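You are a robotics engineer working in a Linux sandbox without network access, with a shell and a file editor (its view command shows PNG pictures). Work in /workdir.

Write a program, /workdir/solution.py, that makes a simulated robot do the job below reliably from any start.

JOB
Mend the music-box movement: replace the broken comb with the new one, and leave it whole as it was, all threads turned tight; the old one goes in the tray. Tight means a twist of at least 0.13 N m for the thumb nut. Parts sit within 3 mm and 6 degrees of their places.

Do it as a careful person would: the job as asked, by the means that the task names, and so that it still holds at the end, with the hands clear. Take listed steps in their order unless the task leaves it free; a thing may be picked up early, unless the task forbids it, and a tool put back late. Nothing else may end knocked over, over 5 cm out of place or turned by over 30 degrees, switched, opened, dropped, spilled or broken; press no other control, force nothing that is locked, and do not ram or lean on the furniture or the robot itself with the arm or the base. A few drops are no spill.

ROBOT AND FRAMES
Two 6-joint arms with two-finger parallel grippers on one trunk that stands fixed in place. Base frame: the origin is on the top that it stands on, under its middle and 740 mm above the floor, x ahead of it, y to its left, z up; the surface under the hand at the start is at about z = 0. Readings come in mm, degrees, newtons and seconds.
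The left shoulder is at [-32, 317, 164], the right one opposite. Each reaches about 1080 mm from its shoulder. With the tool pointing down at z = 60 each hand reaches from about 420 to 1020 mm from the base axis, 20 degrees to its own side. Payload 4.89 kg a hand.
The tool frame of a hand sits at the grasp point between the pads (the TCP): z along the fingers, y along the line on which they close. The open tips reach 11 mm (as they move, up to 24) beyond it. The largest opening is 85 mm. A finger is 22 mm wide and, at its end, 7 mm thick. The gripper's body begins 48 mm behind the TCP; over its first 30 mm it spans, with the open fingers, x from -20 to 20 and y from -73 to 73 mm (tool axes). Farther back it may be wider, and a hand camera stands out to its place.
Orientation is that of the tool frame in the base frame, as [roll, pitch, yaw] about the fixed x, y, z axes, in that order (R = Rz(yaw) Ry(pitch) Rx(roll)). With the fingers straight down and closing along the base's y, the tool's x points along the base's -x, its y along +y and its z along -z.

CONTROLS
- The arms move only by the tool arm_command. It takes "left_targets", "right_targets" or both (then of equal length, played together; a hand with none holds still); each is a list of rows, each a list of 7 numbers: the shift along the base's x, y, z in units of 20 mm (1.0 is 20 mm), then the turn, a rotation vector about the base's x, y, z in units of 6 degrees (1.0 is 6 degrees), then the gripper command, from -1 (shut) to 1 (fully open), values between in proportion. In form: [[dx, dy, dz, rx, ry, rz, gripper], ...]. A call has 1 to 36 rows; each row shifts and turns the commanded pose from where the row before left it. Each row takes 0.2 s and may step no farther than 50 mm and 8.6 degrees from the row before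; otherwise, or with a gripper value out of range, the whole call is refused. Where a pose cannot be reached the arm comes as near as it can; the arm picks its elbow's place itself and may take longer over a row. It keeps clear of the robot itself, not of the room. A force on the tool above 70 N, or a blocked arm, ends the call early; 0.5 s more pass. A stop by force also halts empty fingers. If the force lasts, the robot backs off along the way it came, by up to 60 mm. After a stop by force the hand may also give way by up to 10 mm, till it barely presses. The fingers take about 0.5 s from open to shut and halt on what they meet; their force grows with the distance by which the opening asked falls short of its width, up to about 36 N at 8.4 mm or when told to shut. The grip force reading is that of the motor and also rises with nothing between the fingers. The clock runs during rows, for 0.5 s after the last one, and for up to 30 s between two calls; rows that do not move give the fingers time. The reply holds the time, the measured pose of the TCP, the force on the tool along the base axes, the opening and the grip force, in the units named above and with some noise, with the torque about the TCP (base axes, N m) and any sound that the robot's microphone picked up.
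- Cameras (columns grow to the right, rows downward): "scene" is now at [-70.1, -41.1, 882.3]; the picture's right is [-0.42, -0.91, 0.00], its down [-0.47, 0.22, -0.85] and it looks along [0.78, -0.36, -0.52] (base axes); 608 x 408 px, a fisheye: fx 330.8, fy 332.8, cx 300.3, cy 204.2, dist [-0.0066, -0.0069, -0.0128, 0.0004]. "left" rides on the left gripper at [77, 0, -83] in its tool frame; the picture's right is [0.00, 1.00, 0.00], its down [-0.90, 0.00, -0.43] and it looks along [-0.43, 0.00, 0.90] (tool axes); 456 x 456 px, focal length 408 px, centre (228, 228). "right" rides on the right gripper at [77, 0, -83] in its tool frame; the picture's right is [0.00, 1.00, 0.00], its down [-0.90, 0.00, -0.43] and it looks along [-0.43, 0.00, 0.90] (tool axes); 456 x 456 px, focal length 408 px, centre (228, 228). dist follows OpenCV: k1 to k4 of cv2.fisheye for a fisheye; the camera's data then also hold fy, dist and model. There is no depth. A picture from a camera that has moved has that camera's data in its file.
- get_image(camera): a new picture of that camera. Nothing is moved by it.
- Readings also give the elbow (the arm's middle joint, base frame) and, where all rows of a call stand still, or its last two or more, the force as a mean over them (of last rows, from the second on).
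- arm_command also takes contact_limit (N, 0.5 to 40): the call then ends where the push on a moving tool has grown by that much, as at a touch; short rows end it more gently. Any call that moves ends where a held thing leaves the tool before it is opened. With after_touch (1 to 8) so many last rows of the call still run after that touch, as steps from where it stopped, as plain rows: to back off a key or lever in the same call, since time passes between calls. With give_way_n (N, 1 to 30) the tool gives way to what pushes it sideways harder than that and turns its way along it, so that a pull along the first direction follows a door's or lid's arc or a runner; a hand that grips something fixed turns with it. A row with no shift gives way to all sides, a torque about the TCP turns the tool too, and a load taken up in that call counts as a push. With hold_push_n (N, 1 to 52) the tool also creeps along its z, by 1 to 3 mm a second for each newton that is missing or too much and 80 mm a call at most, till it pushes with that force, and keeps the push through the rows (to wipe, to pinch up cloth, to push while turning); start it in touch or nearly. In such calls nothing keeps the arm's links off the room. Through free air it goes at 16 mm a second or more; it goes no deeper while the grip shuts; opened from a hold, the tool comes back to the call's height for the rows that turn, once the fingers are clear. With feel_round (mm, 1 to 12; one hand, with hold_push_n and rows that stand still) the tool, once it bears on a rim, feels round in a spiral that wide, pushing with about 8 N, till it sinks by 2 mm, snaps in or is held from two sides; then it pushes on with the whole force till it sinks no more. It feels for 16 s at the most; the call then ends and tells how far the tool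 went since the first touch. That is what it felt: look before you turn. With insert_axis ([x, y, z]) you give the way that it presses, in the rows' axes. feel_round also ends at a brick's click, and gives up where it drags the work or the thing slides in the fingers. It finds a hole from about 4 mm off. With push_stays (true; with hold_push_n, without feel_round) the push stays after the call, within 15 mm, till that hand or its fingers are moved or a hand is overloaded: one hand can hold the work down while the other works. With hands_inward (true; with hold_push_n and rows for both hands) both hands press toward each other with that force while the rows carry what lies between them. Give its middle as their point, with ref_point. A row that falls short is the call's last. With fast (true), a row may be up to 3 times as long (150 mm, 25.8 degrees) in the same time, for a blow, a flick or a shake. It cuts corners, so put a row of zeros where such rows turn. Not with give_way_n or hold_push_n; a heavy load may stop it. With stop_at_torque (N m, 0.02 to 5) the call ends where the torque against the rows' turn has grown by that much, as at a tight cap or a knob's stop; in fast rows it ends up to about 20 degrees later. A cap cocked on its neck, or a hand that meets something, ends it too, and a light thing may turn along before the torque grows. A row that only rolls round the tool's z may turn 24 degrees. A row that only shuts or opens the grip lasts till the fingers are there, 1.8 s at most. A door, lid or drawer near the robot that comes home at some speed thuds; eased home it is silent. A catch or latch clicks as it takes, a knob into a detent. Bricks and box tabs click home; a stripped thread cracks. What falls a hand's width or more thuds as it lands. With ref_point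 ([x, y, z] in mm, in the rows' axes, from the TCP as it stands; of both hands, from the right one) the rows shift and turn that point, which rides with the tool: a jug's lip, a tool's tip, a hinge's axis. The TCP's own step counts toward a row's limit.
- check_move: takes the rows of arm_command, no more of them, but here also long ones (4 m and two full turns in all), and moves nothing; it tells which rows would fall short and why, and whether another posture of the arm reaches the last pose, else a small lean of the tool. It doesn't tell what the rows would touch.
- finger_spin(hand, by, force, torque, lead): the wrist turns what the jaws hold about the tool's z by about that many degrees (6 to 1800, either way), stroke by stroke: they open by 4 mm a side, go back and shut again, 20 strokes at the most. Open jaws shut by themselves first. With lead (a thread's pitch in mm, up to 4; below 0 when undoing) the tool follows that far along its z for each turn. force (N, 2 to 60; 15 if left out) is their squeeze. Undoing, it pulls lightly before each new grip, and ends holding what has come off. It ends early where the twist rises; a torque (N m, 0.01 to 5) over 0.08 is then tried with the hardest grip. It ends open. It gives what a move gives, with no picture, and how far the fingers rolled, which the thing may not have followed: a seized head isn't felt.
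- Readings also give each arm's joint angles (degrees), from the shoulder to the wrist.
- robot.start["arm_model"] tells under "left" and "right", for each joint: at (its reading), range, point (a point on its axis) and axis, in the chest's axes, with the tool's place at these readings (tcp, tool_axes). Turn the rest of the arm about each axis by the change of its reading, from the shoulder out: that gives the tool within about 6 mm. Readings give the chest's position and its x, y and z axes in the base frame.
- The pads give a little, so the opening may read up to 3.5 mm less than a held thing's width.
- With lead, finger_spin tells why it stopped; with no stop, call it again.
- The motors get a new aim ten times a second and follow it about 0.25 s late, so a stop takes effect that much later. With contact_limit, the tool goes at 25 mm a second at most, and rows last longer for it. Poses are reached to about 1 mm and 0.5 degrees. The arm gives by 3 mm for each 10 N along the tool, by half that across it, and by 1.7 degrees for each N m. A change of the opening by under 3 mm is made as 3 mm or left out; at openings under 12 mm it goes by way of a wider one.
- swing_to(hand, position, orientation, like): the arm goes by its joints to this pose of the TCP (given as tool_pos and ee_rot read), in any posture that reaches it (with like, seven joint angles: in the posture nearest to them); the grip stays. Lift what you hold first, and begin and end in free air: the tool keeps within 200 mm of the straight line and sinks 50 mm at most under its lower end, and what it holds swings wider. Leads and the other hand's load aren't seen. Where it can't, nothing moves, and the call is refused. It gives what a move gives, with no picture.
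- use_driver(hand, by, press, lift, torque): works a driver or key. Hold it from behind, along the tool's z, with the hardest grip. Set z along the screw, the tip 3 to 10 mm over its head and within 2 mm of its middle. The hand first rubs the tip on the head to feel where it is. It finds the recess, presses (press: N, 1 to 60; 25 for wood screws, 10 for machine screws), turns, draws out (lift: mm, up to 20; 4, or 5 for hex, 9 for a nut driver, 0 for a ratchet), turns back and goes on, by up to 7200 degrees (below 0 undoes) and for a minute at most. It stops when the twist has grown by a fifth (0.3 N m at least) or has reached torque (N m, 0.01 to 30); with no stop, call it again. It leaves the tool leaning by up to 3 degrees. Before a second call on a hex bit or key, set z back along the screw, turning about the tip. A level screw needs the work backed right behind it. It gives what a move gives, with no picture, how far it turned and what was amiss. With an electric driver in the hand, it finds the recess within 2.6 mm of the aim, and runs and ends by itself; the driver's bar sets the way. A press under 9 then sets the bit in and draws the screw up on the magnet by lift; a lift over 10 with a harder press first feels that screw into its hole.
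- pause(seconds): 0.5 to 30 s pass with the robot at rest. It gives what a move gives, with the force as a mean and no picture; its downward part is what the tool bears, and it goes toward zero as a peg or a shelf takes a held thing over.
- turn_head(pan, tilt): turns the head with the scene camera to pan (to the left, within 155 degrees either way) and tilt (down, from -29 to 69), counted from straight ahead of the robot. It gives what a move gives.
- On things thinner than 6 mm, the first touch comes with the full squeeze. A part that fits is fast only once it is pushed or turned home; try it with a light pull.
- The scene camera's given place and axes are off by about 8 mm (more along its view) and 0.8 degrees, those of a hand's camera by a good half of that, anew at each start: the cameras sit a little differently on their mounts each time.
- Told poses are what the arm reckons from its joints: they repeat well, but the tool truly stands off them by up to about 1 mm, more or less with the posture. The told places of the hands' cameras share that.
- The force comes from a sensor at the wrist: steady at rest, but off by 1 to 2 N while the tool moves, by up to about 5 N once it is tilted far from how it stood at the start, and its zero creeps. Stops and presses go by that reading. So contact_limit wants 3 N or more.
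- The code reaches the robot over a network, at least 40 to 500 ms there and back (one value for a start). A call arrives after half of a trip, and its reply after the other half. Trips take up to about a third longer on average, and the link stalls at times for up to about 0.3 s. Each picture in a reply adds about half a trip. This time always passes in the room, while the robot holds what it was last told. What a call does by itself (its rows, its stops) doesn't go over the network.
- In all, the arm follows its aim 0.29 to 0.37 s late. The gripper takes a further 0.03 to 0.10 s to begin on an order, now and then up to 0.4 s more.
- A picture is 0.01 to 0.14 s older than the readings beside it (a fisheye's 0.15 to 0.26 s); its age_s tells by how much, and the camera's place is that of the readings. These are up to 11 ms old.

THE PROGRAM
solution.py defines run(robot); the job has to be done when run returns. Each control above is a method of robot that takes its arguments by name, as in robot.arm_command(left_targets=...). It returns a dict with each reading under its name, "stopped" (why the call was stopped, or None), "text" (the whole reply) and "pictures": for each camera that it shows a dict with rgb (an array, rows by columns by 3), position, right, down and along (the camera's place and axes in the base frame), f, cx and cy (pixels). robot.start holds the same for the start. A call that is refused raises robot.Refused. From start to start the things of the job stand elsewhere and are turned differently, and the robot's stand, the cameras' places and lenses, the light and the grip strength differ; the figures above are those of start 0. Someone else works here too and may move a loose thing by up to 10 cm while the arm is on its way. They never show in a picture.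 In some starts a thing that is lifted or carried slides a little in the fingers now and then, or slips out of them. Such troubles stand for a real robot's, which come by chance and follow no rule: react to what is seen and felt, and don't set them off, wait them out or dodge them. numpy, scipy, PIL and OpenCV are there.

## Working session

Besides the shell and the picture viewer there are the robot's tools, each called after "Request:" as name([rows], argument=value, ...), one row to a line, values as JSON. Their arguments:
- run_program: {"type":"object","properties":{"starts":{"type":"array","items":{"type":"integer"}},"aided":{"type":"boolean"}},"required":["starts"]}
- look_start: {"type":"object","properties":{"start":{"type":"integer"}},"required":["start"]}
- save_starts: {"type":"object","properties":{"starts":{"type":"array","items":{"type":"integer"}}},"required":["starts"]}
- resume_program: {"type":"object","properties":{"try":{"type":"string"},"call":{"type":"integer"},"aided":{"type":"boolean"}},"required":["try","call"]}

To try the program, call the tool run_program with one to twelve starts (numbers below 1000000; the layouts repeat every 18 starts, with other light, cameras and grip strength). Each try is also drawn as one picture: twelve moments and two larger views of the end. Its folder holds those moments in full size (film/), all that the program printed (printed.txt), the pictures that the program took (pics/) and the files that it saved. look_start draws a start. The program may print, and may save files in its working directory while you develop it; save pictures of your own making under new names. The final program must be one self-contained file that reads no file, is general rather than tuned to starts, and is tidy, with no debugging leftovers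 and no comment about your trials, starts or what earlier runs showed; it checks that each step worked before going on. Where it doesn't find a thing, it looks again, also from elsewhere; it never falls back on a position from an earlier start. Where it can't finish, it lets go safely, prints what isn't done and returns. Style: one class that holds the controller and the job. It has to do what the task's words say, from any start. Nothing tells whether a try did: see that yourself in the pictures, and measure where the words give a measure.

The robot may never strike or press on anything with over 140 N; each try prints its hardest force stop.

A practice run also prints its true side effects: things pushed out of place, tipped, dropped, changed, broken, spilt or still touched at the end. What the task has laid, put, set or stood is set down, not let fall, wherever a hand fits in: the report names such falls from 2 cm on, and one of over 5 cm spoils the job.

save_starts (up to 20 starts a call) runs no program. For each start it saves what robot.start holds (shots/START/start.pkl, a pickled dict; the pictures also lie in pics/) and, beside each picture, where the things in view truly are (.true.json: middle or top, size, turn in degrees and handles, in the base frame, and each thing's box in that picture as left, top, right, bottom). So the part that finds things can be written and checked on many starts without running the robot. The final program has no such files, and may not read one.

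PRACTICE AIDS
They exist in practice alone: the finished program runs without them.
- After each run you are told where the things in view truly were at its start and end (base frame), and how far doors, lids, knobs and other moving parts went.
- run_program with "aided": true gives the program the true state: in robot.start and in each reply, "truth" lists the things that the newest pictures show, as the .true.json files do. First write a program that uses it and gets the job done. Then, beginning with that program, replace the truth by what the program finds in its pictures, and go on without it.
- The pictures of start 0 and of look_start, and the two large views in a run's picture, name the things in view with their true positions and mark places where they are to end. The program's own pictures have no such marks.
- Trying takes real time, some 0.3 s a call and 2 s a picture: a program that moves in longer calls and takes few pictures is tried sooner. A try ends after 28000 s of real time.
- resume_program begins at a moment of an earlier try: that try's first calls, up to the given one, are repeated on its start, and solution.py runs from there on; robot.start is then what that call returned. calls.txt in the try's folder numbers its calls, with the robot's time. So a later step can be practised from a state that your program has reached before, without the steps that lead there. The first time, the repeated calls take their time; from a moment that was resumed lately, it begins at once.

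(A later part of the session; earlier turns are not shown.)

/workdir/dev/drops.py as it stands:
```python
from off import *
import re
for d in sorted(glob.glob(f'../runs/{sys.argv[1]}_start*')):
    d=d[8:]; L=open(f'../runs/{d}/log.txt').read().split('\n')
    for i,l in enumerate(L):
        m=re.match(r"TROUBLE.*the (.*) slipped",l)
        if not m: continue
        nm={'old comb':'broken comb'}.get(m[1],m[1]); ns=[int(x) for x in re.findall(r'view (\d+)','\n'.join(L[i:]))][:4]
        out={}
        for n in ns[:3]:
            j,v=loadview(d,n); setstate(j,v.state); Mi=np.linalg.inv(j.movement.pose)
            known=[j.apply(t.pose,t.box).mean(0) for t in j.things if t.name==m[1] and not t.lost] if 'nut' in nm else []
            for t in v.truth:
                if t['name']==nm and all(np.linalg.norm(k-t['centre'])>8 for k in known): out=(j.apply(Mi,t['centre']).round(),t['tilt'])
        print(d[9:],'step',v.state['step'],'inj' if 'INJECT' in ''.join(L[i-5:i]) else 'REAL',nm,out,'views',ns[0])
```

Request:
run_program(starts=[2,16,3,21,14,15,22,23,24,25,26,27], aided=true)

```text
start 2: the program ran to its end; ended at 596 s after 247 calls; force stops 0; side effects: ts leaflet was pushed out of place; mb nut0 is still touched; ts leaflet is still touched; picture: runs/015_start2/film.png
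truly, at the start (base frame, mm): music box movement middle [457.0, -470.0, 31.0], turned 15.0 degrees; new comb middle [511.0, -305.0, 16.0], turned 29.0 degrees; clamp bar middle [445.0, -502.0, 48.0], turned 15.0 degrees; dust cover middle [457.0, -470.0, 61.0], turned 15.0 degrees; broken comb middle [442.0, -491.0, 40.0], turned 15.0 degrees; scrap top [760.0, -351.0, 4.0], turned 157.0 degrees; thread stand leaflet middle [380.0, -134.0, 133.0], turned -180.0 degrees; cone cup middle [635.0, 49.0, 6.0], turned 180.0 degrees; cone cup middle [630.0, 137.0, 6.0], turned 180.0 degrees; cone holder middle [744.0, 54.0, 20.0], turned -180.0 degrees; thread stand base middle [450.0, 150.0, 34.0], turned 180.0 degrees; music box leaflet middle [820.0, -117.0, 133.0], turned 1.0 degrees; cone holder middle [732.0, 127.0, 20.0], turned -180.0 degrees; lower mast middle [298.0, 65.0, 62.0], turned -180.0 degrees; cone cup middle [625.0, 225.0, 6.0], turned 180.0 degrees; cone holder middle [720.0, 200.0, 20.0], turned -180.0 degrees
truly, at the end (base frame, mm): music box movement middle [456.0, -469.0, 31.0], turned 14.0 degrees; clamp bar middle [443.0, -501.0, 48.0], turned 14.0 degrees; dust cover middle [681.0, -488.0, 39.0], turned 0.0 degrees; thumb nut middle [379.0, -365.0, 118.0], turned -8.0 degrees; thumb nut middle [469.0, -495.0, 61.0], turned 14.0 degrees; broken comb middle [440.0, -490.0, 40.0], turned 14.0 degrees; scrap top [760.0, -351.0, 4.0], turned 157.0 degrees; thread stand leaflet middle [343.0, -50.0, 133.0], turned -179.0 degrees; cone cup middle [635.0, 49.0, 6.0], turned 180.0 degrees; cone cup middle [630.0, 137.0, 6.0], turned 180.0 degrees; cone holder middle [744.0, 54.0, 20.0], turned -180.0 degrees; thread stand base middle [450.0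, 154.0, 34.0], turned 180.0 degrees; music box leaflet middle [820.0, -117.0, 133.0], turned 1.0 degrees; cone holder middle [732.0, 127.0, 20.0], turned -180.0 degrees; lower mast middle [298.0, 65.0, 62.0], turned -180.0 degrees; cone cup middle [625.0, 225.0, 6.0], turned 180.0 degrees
inject 2 thumb nut
Trying again: the thumb nut slipped out of the fingers.
Trying again: the thumb nut is not to be seen.
Trying again: the thumb nut is not to be seen.
Trying again: the thumb nut is not to be seen.
Trying again: the thumb nut is not to be seen.
Trying again: the thumb nut is not to be seen.
Trying again: the thumb nut is not to be seen.
Trying again: the hand was stopped: stopped in row 13 (right hand): the arm was blocked; the commanded pose is now the measured one.
Trying again: the hand was stopped: stopped in row 3 (right hand): the arm was blocked (hand on something outside); the commanded pose is now the measured one.
Trying again: the hand was stopped: stopped in row 3 (right hand): the arm was blocked (hand on something outside); the commanded pose is now the measured one.
Trying again: the hand was stopped: stopped in row 3 (right hand): the arm was blocked (hand on something outside); the commanded pose is now the measured one.
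Trying again: the hand was stopped: stopped in row 3 (right hand): the arm was blocked (hand on something outside); the commanded pose is now the measured one.
Trying again: the hand was stopped: stopped in row 2 (right hand): the arm was blocked (hand on something outside); the commanded pose is now the measured one.
Trying again: the hand was stopped: stopped in row 2 (right hand): the arm was blocked (hand on something outside); the commanded pose is now the measured one.
Trying again: the hand was stopped: stopped in row 2 (right hand): the arm was blocked (hand on something outside); the commanded pose is now the measured one.
Trying again: the hand was stopped: stopped in row 2 (right hand): the arm was blocked (hand on something outside); the commanded pose is now the measured one.
Not done: undoing a thumb nut; undoing a thumb nut; taking the clamp bar off; laying the old comb in the tray; fitting the new comb; fitting the clamp bar; tightening a thumb nut; tightening a thumb nut; putting the cover back

start 16: the program ran to its end; ended at 753 s after 236 calls; force stops 0; side effects: none; picture: runs/015_start16/film.png
truly, at the start (base frame, mm): music box movement middle [645.0, -386.0, 31.0], turned 41.0 degrees; new comb middle [416.0, -383.0, 16.0], turned 40.0 degrees; clamp bar middle [649.0, -420.0, 48.0], turned 41.0 degrees; dust cover middle [645.0, -386.0, 61.0], turned 41.0 degrees; thumb nut middle [628.0, -438.0, 61.0], turned 41.0 degrees; thumb nut middle [669.0, -402.0, 61.0], turned 41.0 degrees; broken comb middle [641.0, -411.0, 40.0], turned 41.0 degrees; scrap top [925.0, -275.0, 4.0], turned 0.0 degrees; thread stand leaflet middle [380.0, -84.0, 133.0], turned -180.0 degrees; lower mast middle [298.0, 115.0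, 62.0], turned -180.0 degrees; peg block middle [270.0, 115.0, 11.0], turned -180.0 degrees; blue thread cone middle [265.0, 220.0, 50.0], turned -180.0 degrees; thread stand base middle [450.0, 200.0, 34.0], turned 180.0 degrees; red thread cone middle [150.0, 130.0, 50.0], turned 180.0 degrees; comb rest middle [417.0, -384.0, 6.0], turned 40.0 degrees; cone cup middle [635.0, 99.0, 6.0], turned 180.0 degrees
truly, at the end (base frame, mm): music box movement middle [644.0, -386.0, 31.0], turned 40.0 degrees; new comb middle [416.0, -383.0, 16.0], turned 40.0 degrees; clamp bar middle [647.0, -420.0, 49.0], turned 40.0 degrees; dust cover middle [824.0, -436.0, 39.0], turned 60.0 degrees; thumb nut middle [683.0, -378.0, 40.0], turned 112.0 degrees; broken comb middle [639.0, -411.0, 40.0], turned 40.0 degrees; scrap top [925.0, -275.0, 4.0], turned 0.0 degrees; thread stand leaflet middle [380.0, -84.0, 133.0], turned -180.0 degrees; lower mast middle [298.0, 115.0, 62.0], turned -180.0 degrees; peg block middle [270.0, 115.0, 11.0], turned -180.0 degrees; blue thread cone middle [265.0, 220.0, 50.0], turned -180.0 degrees; thread stand base middle [450.0, 200.0, 34.0], turned 180.0 degrees; red thread cone middle [150.0, 130.0, 50.0], turned 180.0 degrees; tray middle [925.0, -275.0, 11.0], turned 0.0 degrees; cone cup middle [635.0, 99.0, 6.0], turned 180.0 degrees
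inject 3 thumb nut
Trying again: the thumb nut slipped out of the fingers.
Trying again: the thumb nut is not to be seen.
Trying again: the thumb nut is not to be seen.
Trying again: the thumb nut is not to be seen.
Trying again: the thumb nut is not to be seen.
Trying again: the thumb nut is not to be seen.
Trying again: the thumb nut is not to be seen.
Trying again: the thumb nut is not to be seen.
Not done: undoing a thumb nut; taking the clamp bar off; laying the old comb in the tray; fitting the new comb; fitting the clamp bar; tightening a thumb nut; tightening a thumb nut; putting the cover back

start 3: the program ran to its end; ended at 1142 s after 275 calls; force stops 0; side effects: none; picture: runs/015_start3/film.png
truly, at the start (base frame, mm): music box movement middle [738.0, -333.0, 31.0], turned -3.0 degrees; new comb middle [515.0, -376.0, 16.0], turned 12.0 degrees; clamp bar middle [716.0, -360.0, 48.0], turned -3.0 degrees; dust cover middle [738.0, -333.0, 61.0], turned -3.0 degrees; thumb nut middle [690.0, -359.0, 61.0], turned -3.0 degrees; thumb nut middle [743.0, -361.0, 61.0], turned -3.0 degrees; broken comb middle [717.0, -348.0, 40.0], turned -3.0 degrees; scrap top [975.0, -325.0, 4.0], turned 0.0 degrees; thread stand leaflet middle [430.0, -134.0, 133.0], turned -180.0 degrees; lower mast middle [348.0, 65.0, 62.0], turned -180.0 degrees; peg block middle [320.0, 65.0, 11.0], turned -180.0 degrees; blue thread cone middle [315.0, 170.0, 50.0], turned -180.0 degrees; red thread cone middle [200.0, 80.0, 50.0], turned 180.0 degrees; thread stand base middle [500.0, 150.0, 34.0], turned 180.0 degrees; yellow thread cone middle [210.0, 180.0, 50.0], turned -180.0 degrees; comb rest middle [515.0, -377.0, 6.0], turned 12.0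 degrees
truly, at the end (base frame, mm): music box movement middle [736.0, -333.0, 31.0], turned -4.0 degrees; new comb middle [515.0, -376.0, 16.0], turned 12.0 degrees; clamp bar middle [706.0, -328.0, 48.0], turned -3.0 degrees; dust cover middle [737.0, -488.0, 39.0], turned 0.0 degrees; thumb nut middle [639.0, -418.0, 8.0], turned 67.0 degrees; broken comb middle [715.0, -349.0, 40.0], turned -4.0 degrees; scrap top [975.0, -325.0, 4.0], turned 0.0 degrees; thread stand leaflet middle [430.0, -134.0, 133.0], turned -180.0 degrees; lower mast middle [348.0, 65.0, 62.0], turned -180.0 degrees; peg block middle [320.0, 65.0, 11.0], turned -180.0 degrees; blue thread cone middle [315.0, 170.0, 50.0], turned -180.0 degrees; red thread cone middle [200.0, 80.0, 50.0], turned 180.0 degrees; thread stand base middle [500.0, 150.0, 34.0], turned 180.0 degrees; music box leaflet middle [865.0, -136.0, 133.0], turned 0.0 degrees; yellow thread cone middle [210.0, 180.0, 50.0], turned -180.0 degrees; tray middle [975.0, -325.0, 11.0], turned 0.0 degrees
inject 2 thumb nut
Trying again: the thumb nut slipped out of the fingers.
inject 3 thumb nut
Trying again: the thumb nut slipped out of the fingers.
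inject 4 clamp bar
Trying again: the clamp bar slipped out of the fingers.
Trying again: the clamp bar is not to be seen.
Trying again: the clamp bar is not to be seen.
Trying again: the clamp bar is not to be seen.
Trying again: the clamp bar is not to be seen.
Trying again: the clamp bar is not to be seen.
Trying again: the clamp bar is not to be seen.
Trying again: the clamp bar is not to be seen.
Not done: taking the clamp bar off; laying the old comb in the tray; fitting the new comb; fitting the clamp bar; tightening a thumb nut; tightening a thumb nut; putting the cover back

start 21: the program ran to its end; ended at 508 s after 217 calls; force stops 0; side effects: none; picture: runs/015_start21/film.png
truly, at the start (base frame, mm): music box movement middle [738.0, -333.0, 31.0], turned -3.0 degrees; new comb middle [515.0, -376.0, 16.0], turned 11.0 degrees; clamp bar middle [716.0, -360.0, 48.0], turned -3.0 degrees; dust cover middle [738.0, -333.0, 61.0], turned -3.0 degrees; thumb nut middle [689.0, -359.0, 61.0], turned -3.0 degrees; thumb nut middle [743.0, -362.0, 61.0], turned -3.0 degrees; broken comb middle [717.0, -349.0, 40.0], turned -3.0 degrees; scrap top [975.0, -325.0, 4.0], turned 0.0 degrees; thread stand leaflet middle [430.0, -134.0, 133.0], turned 180.0 degrees; cone cup middle [685.0, 49.0, 6.0], turned 180.0 degrees; lower mast middle [348.0, 65.0, 62.0], turned 180.0 degrees; thread stand base middle [500.0, 150.0, 34.0], turned 180.0 degrees; cone cup middle [680.0, 137.0, 6.0], turned 180.0 degrees; cone holder middle [794.0, 54.0, 20.0], turned 180.0 degrees; cone holder middle [782.0, 127.0, 20.0], turned 180.0 degrees; comb rest middle [515.0, -377.0, 6.0], turned 11.0 degrees
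truly, at the end (base frame, mm): music box movement middle [738.0, -333.0, 31.0], turned -3.0 degrees; new comb middle [515.0, -376.0, 16.0], turned 11.0 degrees; clamp bar middle [716.0, -360.0, 48.0], turned -3.0 degrees; dust cover middle [739.0, -357.0, 73.0], turned -3.0 degrees; thumb nut middle [689.0, -359.0, 61.0], turned -3.0 degrees; thumb nut middle [743.0, -362.0, 61.0], turned -3.0 degrees; broken comb middle [717.0, -349.0, 40.0], turned -3.0 degrees; scrap top [975.0, -325.0, 4.0], turned 0.0 degrees; thread stand leaflet middle [430.0, -134.0, 133.0], turned 180.0 degrees; cone cup middle [685.0, 49.0, 6.0], turned 180.0 degrees; lower mast middle [348.0, 65.0, 62.0], turned 180.0 degrees; thread stand base middle [500.0, 150.0, 34.0], turned 180.0 degrees; cone cup middle [680.0, 137.0, 6.0], turned 180.0 degrees; cone holder middle [794.0, 54.0, 20.0], turned 180.0 degrees; cone holder middle [782.0, 127.0, 20.0], turned 180.0 degrees; peg block middle [320.0, 65.0, 11.0], turned 180.0 degrees
inject 1 dust cover
Trying again: the dust cover slipped out of the fingers.
Trying again: the dust cover is not to be seen.
Trying again: the dust cover is not to be seen.
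Trying again: the dust cover is not to be seen.
Trying again: the dust cover is not where it was.
Trying again: the dust cover is not to be seen.
Trying again: the dust cover is not to be seen.
Trying again: the dust cover is not to be seen.
Not done: taking the cover off; undoing a thumb nut; undoing a thumb nut; taking the clamp bar off; laying the old comb in the tray; fitting the new comb; fitting the clamp bar; tightening a thumb nut; tightening a thumb nut; putting the cover back

start 14: the program ran to its end; ended at 835 s after 250 calls; force stops 0; side effects: none; picture: runs/015_start14/film.png
truly, at the start (base frame, mm): music box movement middle [744.0, -326.0, 31.0], turned -7.0 degrees; new comb middle [510.0, -292.0, 16.0], turned 28.0 degrees; clamp bar middle [721.0, -351.0, 48.0], turned -7.0 degrees; dust cover middle [744.0, -326.0, 61.0], turned -7.0 degrees; thumb nut middle [694.0, -348.0, 61.0], turned -7.0 degrees; thumb nut middle [748.0, -355.0, 61.0], turned -7.0 degrees; broken comb middle [722.0, -340.0, 40.0], turned -7.0 degrees; scrap top [1025.0, -225.0, 4.0], turned 0.0 degrees; thread stand leaflet middle [480.0, -34.0, 133.0], turned -180.0 degrees; comb rest middle [510.0, -294.0, 6.0], turned 28.0 degrees; lower mast middle [398.0, 165.0, 62.0], turned -180.0 degrees; cone cup middle [735.0, 149.0, 6.0], turned 180.0 degrees; thread stand base middle [550.0, 250.0, 34.0], turned 180.0 degrees; peg block middle [370.0, 165.0, 11.0], turned -180.0 degrees; music box leaflet middle [915.0, -36.0, 133.0], turned 0.0 degrees; cone cup middle [730.0, 237.0, 6.0], turned 180.0 degrees
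truly, at the end (base frame, mm): music box movement middle [742.0, -326.0, 31.0], turned -8.0 degrees; new comb middle [510.0, -292.0, 16.0], turned 28.0 degrees; clamp bar middle [719.0, -351.0, 49.0], turned -8.0 degrees; dust cover middle [537.0, -440.0, 39.0], turned 0.0 degrees; thumb nut middle [689.0, -447.0, 8.0], turned 139.0 degrees; thumb nut middle [753.0, -322.0, 57.0], turned -152.0 degrees; broken comb middle [720.0, -340.0, 40.0], turned -8.0 degrees; scrap top [1025.0, -225.0, 4.0], turned 0.0 degrees; thread stand leaflet middle [480.0, -34.0, 133.0], turned -180.0 degrees; lower mast middle [398.0, 165.0, 62.0], turned -180.0 degrees; cone cup middle [735.0, 149.0, 6.0], turned 180.0 degrees; thread stand base middle [550.0, 250.0, 34.0], turned 180.0 degrees; peg block middle [370.0, 165.0, 11.0], turned -180.0 degrees; music box leaflet middle [915.0, -36.0, 133.0], turned 0.0 degrees; cone cup middle [730.0, 237.0, 6.0], turned 180.0 degrees; blue thread cone middle [365.0, 270.0, 50.0], turned -180.0 degrees
inject 2 thumb nut
Trying again: the thumb nut slipped out of the fingers.
inject 3 thumb nut
Trying again: the thumb nut slipped out of the fingers.
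Trying again: the thumb nut is not to be seen.
Trying again: the thumb nut is not to be seen.
Trying again: the thumb nut is not to be seen.
Trying again: the thumb nut is not to be seen.
Trying again: the thumb nut is not to be seen.
Trying again: the thumb nut is not to be seen.
Trying again: the thumb nut is not to be seen.
Not done: undoing a thumb nut; taking the clamp bar off; laying the old comb in the tray; fitting the new comb; fitting the clamp bar; tightening a thumb nut; tightening a thumb nut; putting the cover back

start 15: the program ran to its end; ended at 817 s after 287 calls; force stops 0; side effects: none; picture: runs/015_start15/film.png
truly, at the start (base frame, mm): music box movement middle [734.0, -381.0, 31.0], turned -41.0 degrees; new comb middle [514.0, -352.0, 16.0], turned -2.0 degrees; clamp bar middle [701.0, -389.0, 48.0], turned -41.0 degrees; dust cover middle [734.0, -381.0, 61.0], turned -41.0 degrees; thumb nut middle [680.0, -372.0, 61.0], turned -41.0 degrees; thumb nut middle [721.0, -407.0, 61.0], turned -41.0 degrees; broken comb middle [708.0, -381.0, 40.0], turned -41.0 degrees; scrap top [975.0, -275.0, 4.0], turned 0.0 degrees; thread stand leaflet middle [430.0, -84.0, 133.0], turned -180.0 degrees; lower mast middle [348.0, 115.0, 62.0], turned -180.0 degrees; peg block middle [320.0, 115.0, 11.0], turned -180.0 degrees; comb rest middle [514.0, -354.0, 6.0], turned -2.0 degrees; thread stand base middle [500.0, 200.0, 34.0], turned 180.0 degrees; cone cup middle [685.0, 99.0, 6.0], turned 180.0 degrees; blue thread cone middle [315.0, 220.0, 50.0], turned -180.0 degrees; red thread cone middle [200.0, 130.0, 50.0], turned 180.0 degrees
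truly, at the end (base frame, mm): music box movement middle [733.0, -381.0, 31.0], turned -41.0 degrees; new comb middle [514.0, -352.0, 16.0], turned -2.0 degrees; clamp bar middle [699.0, -389.0, 49.0], turned -42.0 degrees; dust cover middle [557.0, -484.0, 39.0], turned 0.0 degrees; thumb nut middle [734.0, -392.0, 54.0], turned 125.0 degrees; broken comb middle [707.0, -380.0, 40.0], turned -41.0 degrees; scrap top [975.0, -275.0, 4.0], turned 0.0 degrees; thread stand leaflet middle [430.0, -84.0, 133.0], turned -180.0 degrees; tray middle [975.0, -275.0, 11.0], turned 0.0 degrees; lower mast middle [348.0, 115.0, 62.0], turned -180.0 degrees; music box leaflet middle [867.0, -73.0, 133.0], turned 1.0 degrees; peg block middle [320.0, 115.0, 11.0], turned -180.0 degrees; thread stand base middle [500.0, 200.0, 34.0], turned 180.0 degrees; cone cup middle [685.0, 99.0, 6.0], turned 180.0 degrees; blue thread cone middle [315.0, 220.0, 50.0], turned -180.0 degrees; red thread cone middle [200.0, 130.0, 50.0], turned 180.0 degrees
inject 2 thumb nut
Trying again: the thumb nut slipped out of the fingers.
inject 3 thumb nut
Trying again: the thumb nut slipped out of the fingers.
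Trying again: the thumb nut is not to be seen.
Trying again: the thumb nut is not to be seen.
Trying again: the thumb nut is not to be seen.
Trying again: the thumb nut is not to be seen.
Trying again: the thumb nut is not to be seen.
Trying again: the thumb nut is not to be seen.
Trying again: the thumb nut is not to be seen.
Not done: undoing a thumb nut; taking the clamp bar off; laying the old comb in the tray; fitting the new comb; fitting the clamp bar; tightening a thumb nut; tightening a thumb nut; putting the cover back

start 22: the program ran to its end; ended at 515 s after 217 calls; force stops 0; side effects: mb nut0 on the floor; picture: runs/015_start22/film.png
truly, at the start (base frame, mm): music box movement middle [678.0, -365.0, 31.0], turned 15.0 degrees; new comb middle [440.0, -286.0, 16.0], turned -34.0 degrees; clamp bar middle [666.0, -398.0, 48.0], turned 15.0 degrees; dust cover middle [678.0, -365.0, 61.0], turned 15.0 degrees; thumb nut middle [640.0, -405.0, 61.0], turned 15.0 degrees; broken comb middle [663.0, -387.0, 40.0], turned 15.0 degrees; scrap top [925.0, -275.0, 4.0], turned 0.0 degrees; thread stand leaflet middle [380.0, -84.0, 133.0], turned -180.0 degrees; cone cup middle [635.0, 99.0, 6.0], turned 180.0 degrees; music box leaflet middle [815.0, -86.0, 133.0], turned 0.0 degrees; cone holder middle [744.0, 104.0, 20.0], turned -180.0 degrees; cone cup middle [630.0, 187.0, 6.0], turned 180.0 degrees; thread stand base middle [450.0, 200.0, 34.0], turned 180.0 degrees; cone holder middle [732.0, 177.0, 20.0], turned -180.0 degrees; lower mast middle [298.0, 115.0, 62.0], turned -180.0 degrees; cone holder middle [720.0, 250.0, 20.0], turned -180.0 degrees
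truly, at the end (base frame, mm): music box movement middle [677.0, -365.0, 31.0], turned 14.0 degrees; new comb middle [440.0, -286.0, 16.0], turned -34.0 degrees; clamp bar middle [664.0, -397.0, 48.0], turned 14.0 degrees; dust cover middle [473.0, -448.0, 39.0], turned 0.0 degrees; thumb nut middle [691.0, -390.0, 61.0], turned 14.0 degrees; broken comb middle [662.0, -386.0, 40.0], turned 14.0 degrees; scrap top [925.0, -275.0, 4.0], turned 0.0 degrees; thread stand leaflet middle [380.0, -84.0, 133.0], turned -180.0 degrees; cone cup middle [635.0, 99.0, 6.0], turned 180.0 degrees; music box leaflet middle [815.0, -86.0, 133.0], turned 0.0 degrees; cone holder middle [744.0, 104.0, 20.0], turned -180.0 degrees; cone cup middle [630.0, 187.0, 6.0], turned 180.0 degrees; thread stand base middle [450.0, 200.0, 34.0], turned 180.0 degrees; cone holder middle [732.0, 177.0, 20.0], turned -180.0 degrees; lower mast middle [298.0, 115.0, 62.0], turned -180.0 degrees; cone holder middle [720.0, 250.0, 20.0], turned -180.0 degrees
inject 2 thumb nut
Trying again: the thumb nut slipped out of the fingers.
Trying again: the thumb nut is not to be seen.
Trying again: the thumb nut is not to be seen.
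Trying again: the thumb nut is not to be seen.
Trying again: the thumb nut is not to be seen.
Trying again: the thumb nut is not to be seen.
Trying again: the thumb nut is not to be seen.
Trying again: the thumb nut is not to be seen.
Not done: undoing a thumb nut; undoing a thumb nut; taking the clamp bar off; laying the old comb in the tray; fitting the new comb; fitting the clamp bar; tightening a thumb nut; tightening a thumb nut; putting the cover back

start 23: the program ran to its end; ended at 1549 s after 305 calls; force stops 0; side effects: none; picture: runs/015_start23/film.png
truly, at the start (base frame, mm): music box movement middle [729.0, -328.0, 31.0], turned -39.0 degrees; new comb middle [533.0, -231.0, 16.0], turned 9.0 degrees; clamp bar middle [696.0, -337.0, 48.0], turned -39.0 degrees; dust cover middle [730.0, -328.0, 61.0], turned -39.0 degrees; thumb nut middle [717.0, -354.0, 61.0], turned -39.0 degrees; broken comb middle [704.0, -328.0, 40.0], turned -39.0 degrees; scrap top [975.0, -275.0, 4.0], turned 0.0 degrees; thread stand leaflet middle [430.0, -84.0, 133.0], turned -180.0 degrees; lower mast middle [348.0, 115.0, 62.0], turned -180.0 degrees; peg block middle [320.0, 115.0, 11.0], turned -180.0 degrees; red thread cone middle [200.0, 130.0, 50.0], turned 180.0 degrees; blue thread cone middle [315.0, 220.0, 50.0], turned -180.0 degrees; thread stand base middle [500.0, 200.0, 34.0], turned 180.0 degrees; yellow thread cone middle [210.0, 230.0, 50.0], turned -180.0 degrees
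truly, at the end (base frame, mm): music box movement middle [728.0, -329.0, 31.0], turned -40.0 degrees; new comb middle [502.0, -206.0, 9.0], turned 36.0 degrees; clamp bar middle [840.0, -460.0, 5.0], turned 31.0 degrees; dust cover middle [608.0, -444.0, 39.0], turned -30.0 degrees; thumb nut middle [747.0, -500.0, 8.0], turned 1.0 degrees; broken comb middle [981.0, -274.0, 8.0], turned 0.0 degrees; scrap top [975.0, -275.0, 4.0], turned 0.0 degrees; thread stand leaflet middle [430.0, -84.0, 133.0], turned -180.0 degrees; lower mast middle [348.0, 115.0, 62.0], turned -180.0 degrees; peg block middle [320.0, 115.0, 11.0], turned -180.0 degrees; red thread cone middle [200.0, 130.0, 50.0], turned 180.0 degrees; blue thread cone middle [315.0, 220.0, 50.0], turned -180.0 degrees; thread stand base middle [500.0, 200.0, 34.0], turned 180.0 degrees; comb rest middle [558.0, -226.0, 6.0], turned 16.0 degrees; yellow thread cone middle [210.0, 230.0, 50.0], turned -180.0 degrees; tray middle [975.0, -275.0, 11.0], turned 0.0 degrees
inject 4 clamp bar
Trying again: the clamp bar slipped out of the fingers.
inject 6 new comb
Trying again: the new comb slipped out of the fingers.
Trying again: the new comb is not to be seen.
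Trying again: the new comb is not to be seen.
Trying again: the new comb is not to be seen.
Trying again: the new comb is not to be seen.
Trying again: the new comb is not to be seen.
Trying again: the new comb is not to be seen.
Trying again: the new comb is not to be seen.
Not done: fitting the new comb; fitting the clamp bar; tightening a thumb nut; tightening a thumb nut; putting the cover back

start 24: the program ran to its end; ended at 1640 s after 490 calls; force stops 0; side effects: none; picture: runs/015_start24/film.png
truly, at the start (base frame, mm): music box movement middle [759.0, -339.0, 31.0], turned 7.0 degrees; new comb middle [489.0, -295.0, 16.0], turned -17.0 degrees; clamp bar middle [743.0, -369.0, 48.0], turned 7.0 degrees; dust cover middle [759.0, -339.0, 61.0], turned 7.0 degrees; thumb nut middle [716.0, -372.0, 61.0], turned 7.0 degrees; thumb nut middle [769.0, -366.0, 61.0], turned 7.0 degrees; broken comb middle [741.0, -358.0, 40.0], turned 7.0 degrees; scrap top [975.0, -275.0, 4.0], turned 0.0 degrees; thread stand leaflet middle [430.0, -84.0, 133.0], turned -180.0 degrees; lower mast middle [348.0, 115.0, 62.0], turned -180.0 degrees; peg block middle [320.0, 115.0, 11.0], turned -180.0 degrees; thread stand base middle [500.0, 200.0, 34.0], turned 180.0 degrees; blue thread cone middle [315.0, 220.0, 50.0], turned -180.0 degrees; cone cup middle [685.0, 99.0, 6.0], turned 180.0 degrees; red thread cone middle [200.0, 130.0, 50.0], turned 180.0 degrees; comb rest middle [488.0, -296.0, 6.0], turned -17.0 degrees
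truly, at the end (base frame, mm): music box movement middle [755.0, -338.0, 31.0], turned 4.0 degrees; new comb middle [737.0, -356.0, 40.0], turned 4.0 degrees; clamp bar middle [738.0, -368.0, 48.0], turned 4.0 degrees; dust cover middle [756.0, -339.0, 61.0], turned 4.0 degrees; thumb nut middle [710.0, -370.0, 61.0], turned -173.0 degrees; thumb nut middle [764.0, -366.0, 61.0], turned 137.0 degrees; broken comb middle [982.0, -275.0, 8.0], turned -1.0 degrees; scrap top [975.0, -275.0, 4.0], turned 0.0 degrees; thread stand leaflet middle [430.0, -84.0, 133.0], turned -180.0 degrees; tray middle [975.0, -275.0, 11.0], turned 0.0 degrees; music box leaflet middle [873.0, -85.0, 133.0], turned -1.0 degrees; lower mast middle [348.0, 115.0, 62.0], turned -180.0 degrees; comb rest middle [488.0, -296.0, 6.0], turned -17.0 degrees; peg block middle [320.0, 115.0, 11.0], turned -180.0 degrees; thread stand base middle [500.0, 200.0, 34.0], turned 180.0 degrees; blue thread cone middle [315.0, 220.0, 50.0], turned -180.0 degrees
inject 2 thumb nut
Trying again: the thumb nut slipped out of the fingers.
inject 4 clamp bar
Trying again: the clamp bar slipped out of the fingers.
inject 5 old comb
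Trying again: the old comb slipped out of the fingers.
inject 6 new comb
Trying again: the new comb slipped out of the fingers.
Trying again: the thumb nut is not between the fingers.
Trying again: the thumb nut is not to be seen.
Trying again: the thumb nut is not to be seen.
Trying again: the thumb nut is not where it was.
The movement is mended.

start 25: the program ran to its end; ended at 1350 s after 341 calls; force stops 0; side effects: none; picture: runs/015_start25/film.png
truly, at the start (base frame, mm): music box movement middle [666.0, -368.0, 31.0], turned -15.0 degrees; new comb middle [435.0, -379.0, 16.0], turned 31.0 degrees; clamp bar middle [639.0, -389.0, 48.0], turned -15.0 degrees; dust cover middle [666.0, -368.0, 61.0], turned -15.0 degrees; thumb nut middle [613.0, -382.0, 61.0], turned -15.0 degrees; broken comb middle [642.0, -378.0, 40.0], turned -15.0 degrees; scrap top [875.0, -325.0, 4.0], turned 0.0 degrees; thread stand leaflet middle [330.0, -134.0, 133.0], turned -180.0 degrees; lower mast middle [248.0, 65.0, 62.0], turned -180.0 degrees; thread stand base middle [400.0, 150.0, 34.0], turned 180.0 degrees; peg block middle [220.0, 65.0, 11.0], turned -180.0 degrees; comb rest middle [435.0, -380.0, 6.0], turned 31.0 degrees; blue thread cone middle [215.0, 170.0, 50.0], turned -180.0 degrees; cone cup middle [585.0, 49.0, 6.0], turned 180.0 degrees
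truly, at the end (base frame, mm): music box movement middle [662.0, -367.0, 31.0], turned -17.0 degrees; new comb middle [638.0, -377.0, 40.0], turned -17.0 degrees; clamp bar middle [635.0, -389.0, 48.0], turned -17.0 degrees; dust cover middle [663.0, -367.0, 61.0], turned -17.0 degrees; thumb nut middle [609.0, -381.0, 61.0], turned -35.0 degrees; thumb nut middle [661.0, -396.0, 61.0], turned 63.0 degrees; broken comb middle [875.0, -321.0, 8.0], turned 0.0 degrees; scrap top [875.0, -325.0, 4.0], turned 0.0 degrees; tray middle [875.0, -325.0, 11.0], turned 0.0 degrees; comb rest middle [435.0, -382.0, 6.0], turned 31.0 degrees; music box leaflet middle [770.0, -109.0, 133.0], turned 0.0 degrees; thread stand leaflet middle [332.0, -110.0, 133.0], turned -178.0 degrees; lower mast middle [248.0, 65.0, 62.0], turned -180.0 degrees; thread stand base middle [400.0, 150.0, 34.0], turned 180.0 degrees; peg block middle [220.0, 65.0, 11.0], turned -180.0 degrees; blue thread cone middle [215.0, 170.0, 50.0], turned -180.0 degrees
inject 2 thumb nut
Trying again: the thumb nut slipped out of the fingers.
Trying again: something is in the hand's way.
Trying again: something is in the hand's way.
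Trying again: something is in the hand's way.
Trying again: something is in the hand's way.
inject 7 clamp bar
Trying again: the clamp bar slipped out of the fingers.
inject 9 thumb nut
Trying again: the thumb nut slipped out of the fingers.
The movement is mended.

start 26: the program ran to its end; ended at 1637 s after 332 calls; force stops 0; side effects: mb worn was dropped, not set down; picture: runs/015_start26/film.png
truly, at the start (base frame, mm): music box movement middle [597.0, -414.0, 31.0], turned -3.0 degrees; new comb middle [368.0, -328.0, 16.0], turned 5.0 degrees; clamp bar middle [576.0, -441.0, 48.0], turned -3.0 degrees; dust cover middle [597.0, -414.0, 61.0], turned -3.0 degrees; thumb nut middle [549.0, -440.0, 61.0], turned -3.0 degrees; thumb nut middle [602.0, -442.0, 61.0], turned -3.0 degrees; broken comb middle [576.0, -429.0, 40.0], turned -3.0 degrees; scrap top [875.0, -325.0, 4.0], turned 0.0 degrees; thread stand leaflet middle [330.0, -134.0, 133.0], turned -180.0 degrees; lower mast middle [248.0, 65.0, 62.0], turned -180.0 degrees; comb rest middle [368.0, -330.0, 6.0], turned 5.0 degrees; thread stand base middle [400.0, 150.0, 34.0], turned 180.0 degrees; peg block middle [220.0, 65.0, 11.0], turned -180.0 degrees; blue thread cone middle [215.0, 170.0, 50.0], turned -180.0 degrees; cone cup middle [585.0, 49.0, 6.0], turned 180.0 degrees; cone cup middle [580.0, 137.0, 6.0], turned 180.0 degrees
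truly, at the end (base frame, mm): music box movement middle [595.0, -414.0, 31.0], turned -4.0 degrees; new comb middle [368.0, -328.0, 16.0], turned 5.0 degrees; clamp bar middle [583.0, -288.0, 5.0], turned 1.0 degrees; dust cover middle [809.0, -452.0, 39.0], turned 0.0 degrees; thumb nut middle [637.0, -547.0, 8.0], turned 3.0 degrees; broken comb middle [562.0, -514.0, 4.0], turned 9.0 degrees; scrap top [875.0, -325.0, 4.0], turned 0.0 degrees; thread stand leaflet middle [330.0, -134.0, 133.0], turned -180.0 degrees; lower mast middle [248.0, 65.0, 62.0], turned -180.0 degrees; tray middle [875.0, -325.0, 11.0], turned 0.0 degrees; thread stand base middle [400.0, 150.0, 34.0], turned 180.0 degrees; music box leaflet middle [765.0, -136.0, 133.0], turned 0.0 degrees; peg block middle [220.0, 65.0, 11.0], turned -180.0 degrees; blue thread cone middle [215.0, 170.0, 50.0], turned -180.0 degrees; cone cup middle [585.0, 49.0, 6.0], turned 180.0 degrees; cone cup middle [580.0, 137.0, 6.0], turned 180.0 degrees
inject 1 dust cover
Trying again: the dust cover slipped out of the fingers.
Trying again: the clamp bar slipped out of the fingers.
inject 5 old comb
Trying again: the old comb slipped out of the fingers.
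Trying again: the old comb is not to be seen.
Trying again: the old comb is not to be seen.
Trying again: the old comb is not to be seen.
Trying again: the old comb is not to be seen.
Trying again: the old comb is not to be seen.
Trying again: the old comb is not to be seen.
Trying again: the old comb is not to be seen.
Not done: laying the old comb in the tray; fitting the new comb; fitting the clamp bar; tightening a thumb nut; tightening a thumb nut; putting the cover back

start 27: the program ran to its end; ended at 1159 s after 385 calls; force stops 0; side effects: none; picture: runs/015_start27/film.png
truly, at the start (base frame, mm): music box movement middle [611.0, -479.0, 31.0], turned -31.0 degrees; new comb middle [404.0, -411.0, 16.0], turned -11.0 degrees; clamp bar middle [579.0, -493.0, 48.0], turned -31.0 degrees; dust cover middle [611.0, -479.0, 61.0], turned -31.0 degrees; thumb nut middle [556.0, -479.0, 61.0], turned -31.0 degrees; broken comb middle [585.0, -483.0, 40.0], turned -31.0 degrees; scrap top [875.0, -375.0, 4.0], turned 0.0 degrees; thread stand leaflet middle [329.0, -179.0, 133.0], turned 179.0 degrees; lower mast middle [248.0, 15.0, 62.0], turned -180.0 degrees; thread stand base middle [400.0, 100.0, 34.0], turned -180.0 degrees; blue thread cone middle [215.0, 120.0, 50.0], turned -180.0 degrees; shaft block middle [-70.0, -228.0, 15.0], turned 0.0 degrees; tail boom middle [-73.0, -295.0, 25.0], turned 0.0 degrees; peg block middle [220.0, 15.0, 11.0], turned -180.0 degrees; cone cup middle [585.0, -1.0, 6.0], turned -180.0 degrees; cone cup middle [580.0, 87.0, 6.0], turned -180.0 degrees
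truly, at the end (base frame, mm): music box movement middle [609.0, -479.0, 31.0], turned -32.0 degrees; new comb middle [404.0, -411.0, 16.0], turned -11.0 degrees; clamp bar middle [577.0, -493.0, 49.0], turned -32.0 degrees; dust cover middle [404.0, -580.0, 39.0], turned 0.0 degrees; thumb nut middle [738.0, -489.0, 8.0], turned -174.0 degrees; broken comb middle [584.0, -483.0, 40.0], turned -32.0 degrees; scrap top [875.0, -375.0, 4.0], turned 0.0 degrees; tray middle [875.0, -375.0, 11.0], turned 0.0 degrees; music box leaflet middle [765.0, -186.0, 133.0], turned 0.0 degrees; thread stand leaflet middle [335.0, -174.0, 133.0], turned 178.0 degrees; lower mast middle [248.0, 15.0, 62.0], turned -180.0 degrees; thread stand base middle [400.0, 100.0, 34.0], turned -180.0 degrees; blue thread cone middle [215.0, 120.0, 50.0], turned -180.0 degrees; peg block middle [220.0, 15.0, 11.0], turned -180.0 degrees; cone cup middle [585.0, -1.0, 6.0], turned -180.0 degrees; cone cup middle [580.0, 87.0, 6.0], turned -180.0 degrees
inject 3 thumb nut
Trying again: the thumb nut slipped out of the fingers.
Trying again: the thumb nut does not stand where it was put.
Trying again: the thumb nut slipped out of the fingers.
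Trying again: the thumb nut is not found.
Trying again: the thumb nut slipped out of the fingers.
Trying again: the thumb nut is not where it was.
Trying again: the thumb nut is not where it was.
Trying again: the thumb nut is not where it was.
Not done: undoing a thumb nut; taking the clamp bar off; laying the old comb in the tray; fitting the new comb; fitting the clamp bar; tightening a thumb nut; tightening a thumb nut; putting the cover back
```

```bash
cd /workdir/dev; python3 drops.py 015; for r in 16 3 21 14 15 23 26; do echo "== $r"; grep "match\|TROUBLE\|INJECT" ../runs/015_start$r/log.txt | cut -c1-120 | sed -n '4,$p' | awk '/not to be seen/{c++} c<1' | tail -6; done
```

```text
14 step 2 inj thumb nut (array([-48., -28.,  66.]), 0) views 14
14 step 3 inj thumb nut (array([10.,  6., 57.]), 139) views 22
15 step 2 inj thumb nut (array([-78., -20.,  33.]), 0) views 14
15 step 3 inj thumb nut (array([ 6., -6., 52.]), 48) views 26
16 step 3 inj thumb nut (array([ 34., -19.,  40.]), 125) views 18
2 step 2 inj thumb nut (array([-45.,  -6.,  54.]), 47) views 14
21 step 1 inj dust cover (array([  2., -35.,  77.]), 20) views 10
22 step 2 REAL thumb nut {} views 14
23 step 4 inj clamp bar (array([-19., -28.,  49.]), 0) views 22
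23 step 6 inj new comb (array([-253.,  -50.,    9.]), 21) views 36
24 step 2 inj thumb nut (array([ -59., -119.,    8.]), 0) views 14
24 step 4 inj clamp bar (array([-20., -27.,  49.]), 0) views 26
24 step 5 inj broken comb (array([-19., -16.,  40.]), 0) views 34
24 step 6 inj new comb (array([-266.,   71.,   16.]), 0) views 46
25 step 2 inj thumb nut (array([-193.,  -29.,   11.]), 90) views 14
25 step 7 inj clamp bar (array([-262.,    1.,    5.]), 0) views 63
25 step 9 inj thumb nut (array([164., -24.,   8.]), 0) views 82
26 step 1 inj dust cover (array([19., -1., 74.]), 9) views 10
26 step 4 REAL clamp bar (array([-21., -27.,  48.]), 0) views 30
26 step 5 inj broken comb (array([ -27., -102.,    3.]), 180) views 38
27 step 3 inj thumb nut (array([-1., -5., 52.]), 180) views 18
27 step 3 REAL thumb nut (array([-25., 141.,   8.]), 180) views 43
27 step 3 REAL thumb nut (array([113.,  67.,   7.]), 180) views 91
3 step 2 inj thumb nut (array([-94., -90.,   8.]), 0) views 14
3 step 3 inj thumb nut (array([  6., -27.,  65.]), 0) views 22
3 step 4 inj clamp bar (array([-31.,   4.,  47.]), 79) views 30
== 16
INJECT thumb nut
TROUBLE RuntimeError('the thumb nut slipped out of the fingers')
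    match [19, 20] thumb nut False best 0.52 (1s)
    match [21, 22, 23] thumb nut False best 0.59 (1s)
    match [24, 25, 26] thumb nut False best 0.59 (2s)
    match [27, 28, 29] thumb nut False best 0.45 (2s)
== 3
INJECT clamp bar
TROUBLE RuntimeError('the clamp bar slipped out of the fingers')
    match [31, 32] clamp bar False best 0.37 (8s)
    match [33, 34, 35] clamp bar False best 0.37 (10s)
    match [36, 37, 38] clamp bar False best 0.37 (10s)
    match [39, 40, 41] clamp bar False best 0.41 (10s)
== 21
TROUBLE RuntimeError('the dust cover slipped out of the fingers')
    match [11, 12] dust cover False best 0.65 (5s)
    match [13, 14, 15] dust cover True best 0.67 (8s) [ 740.38 -353.77   40.75   -5.84] tilt 20
    match [16, 17] dust cover False best 0.62 (5s)
    match [18, 19, 20] dust cover False best 0.44 (8s)
    match [21, 22, 23] dust cover False best 0.63 (9s)
== 14
INJECT thumb nut
TROUBLE RuntimeError('the thumb nut slipped out of the fingers')
    match [23, 24] thumb nut False best 0.57 (1s)
    match [25, 26, 27] thumb nut False best 0.59 (1s)
    match [28, 29, 30] thumb nut False best 0.55 (1s)
    match [31, 32, 33] thumb nut False best 0.46 (1s)
== 15
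TROUBLE RuntimeError('the thumb nut slipped out of the fingers')
    match [27, 28] thumb nut False best 0.53 (1s)
    match [29, 30, 31] thumb nut False best 0.55 (1s)
    match [32, 33, 34] thumb nut False best 0.57 (1s)
    match [35, 36, 37] thumb nut True best 0.67 (3s) [ 739.98 -391.69    1.81   -0.  ] tilt 0
    match [38, 39] thumb nut False best 0.64 (1s)
== 23
INJECT new comb
TROUBLE RuntimeError('the new comb slipped out of the fingers')
    match [37, 38] new comb False best 0.48 (16s)
    match [39, 40, 41] new comb False best 0.47 (31s)
    match [42, 43, 44] new comb False best 0.40 (34s)
    match [45, 46, 47] new comb False best 0.42 (35s)
== 26
INJECT old comb
TROUBLE RuntimeError('the old comb slipped out of the fingers')
    match [41, 42] old comb False best 0.45 (26s)
    match [43, 44, 45] old comb False best 0.54 (29s)
    match [46, 47, 48] old comb False best 0.44 (31s)
    match [49, 50, 51] old comb False best 0.53 (29s)
```

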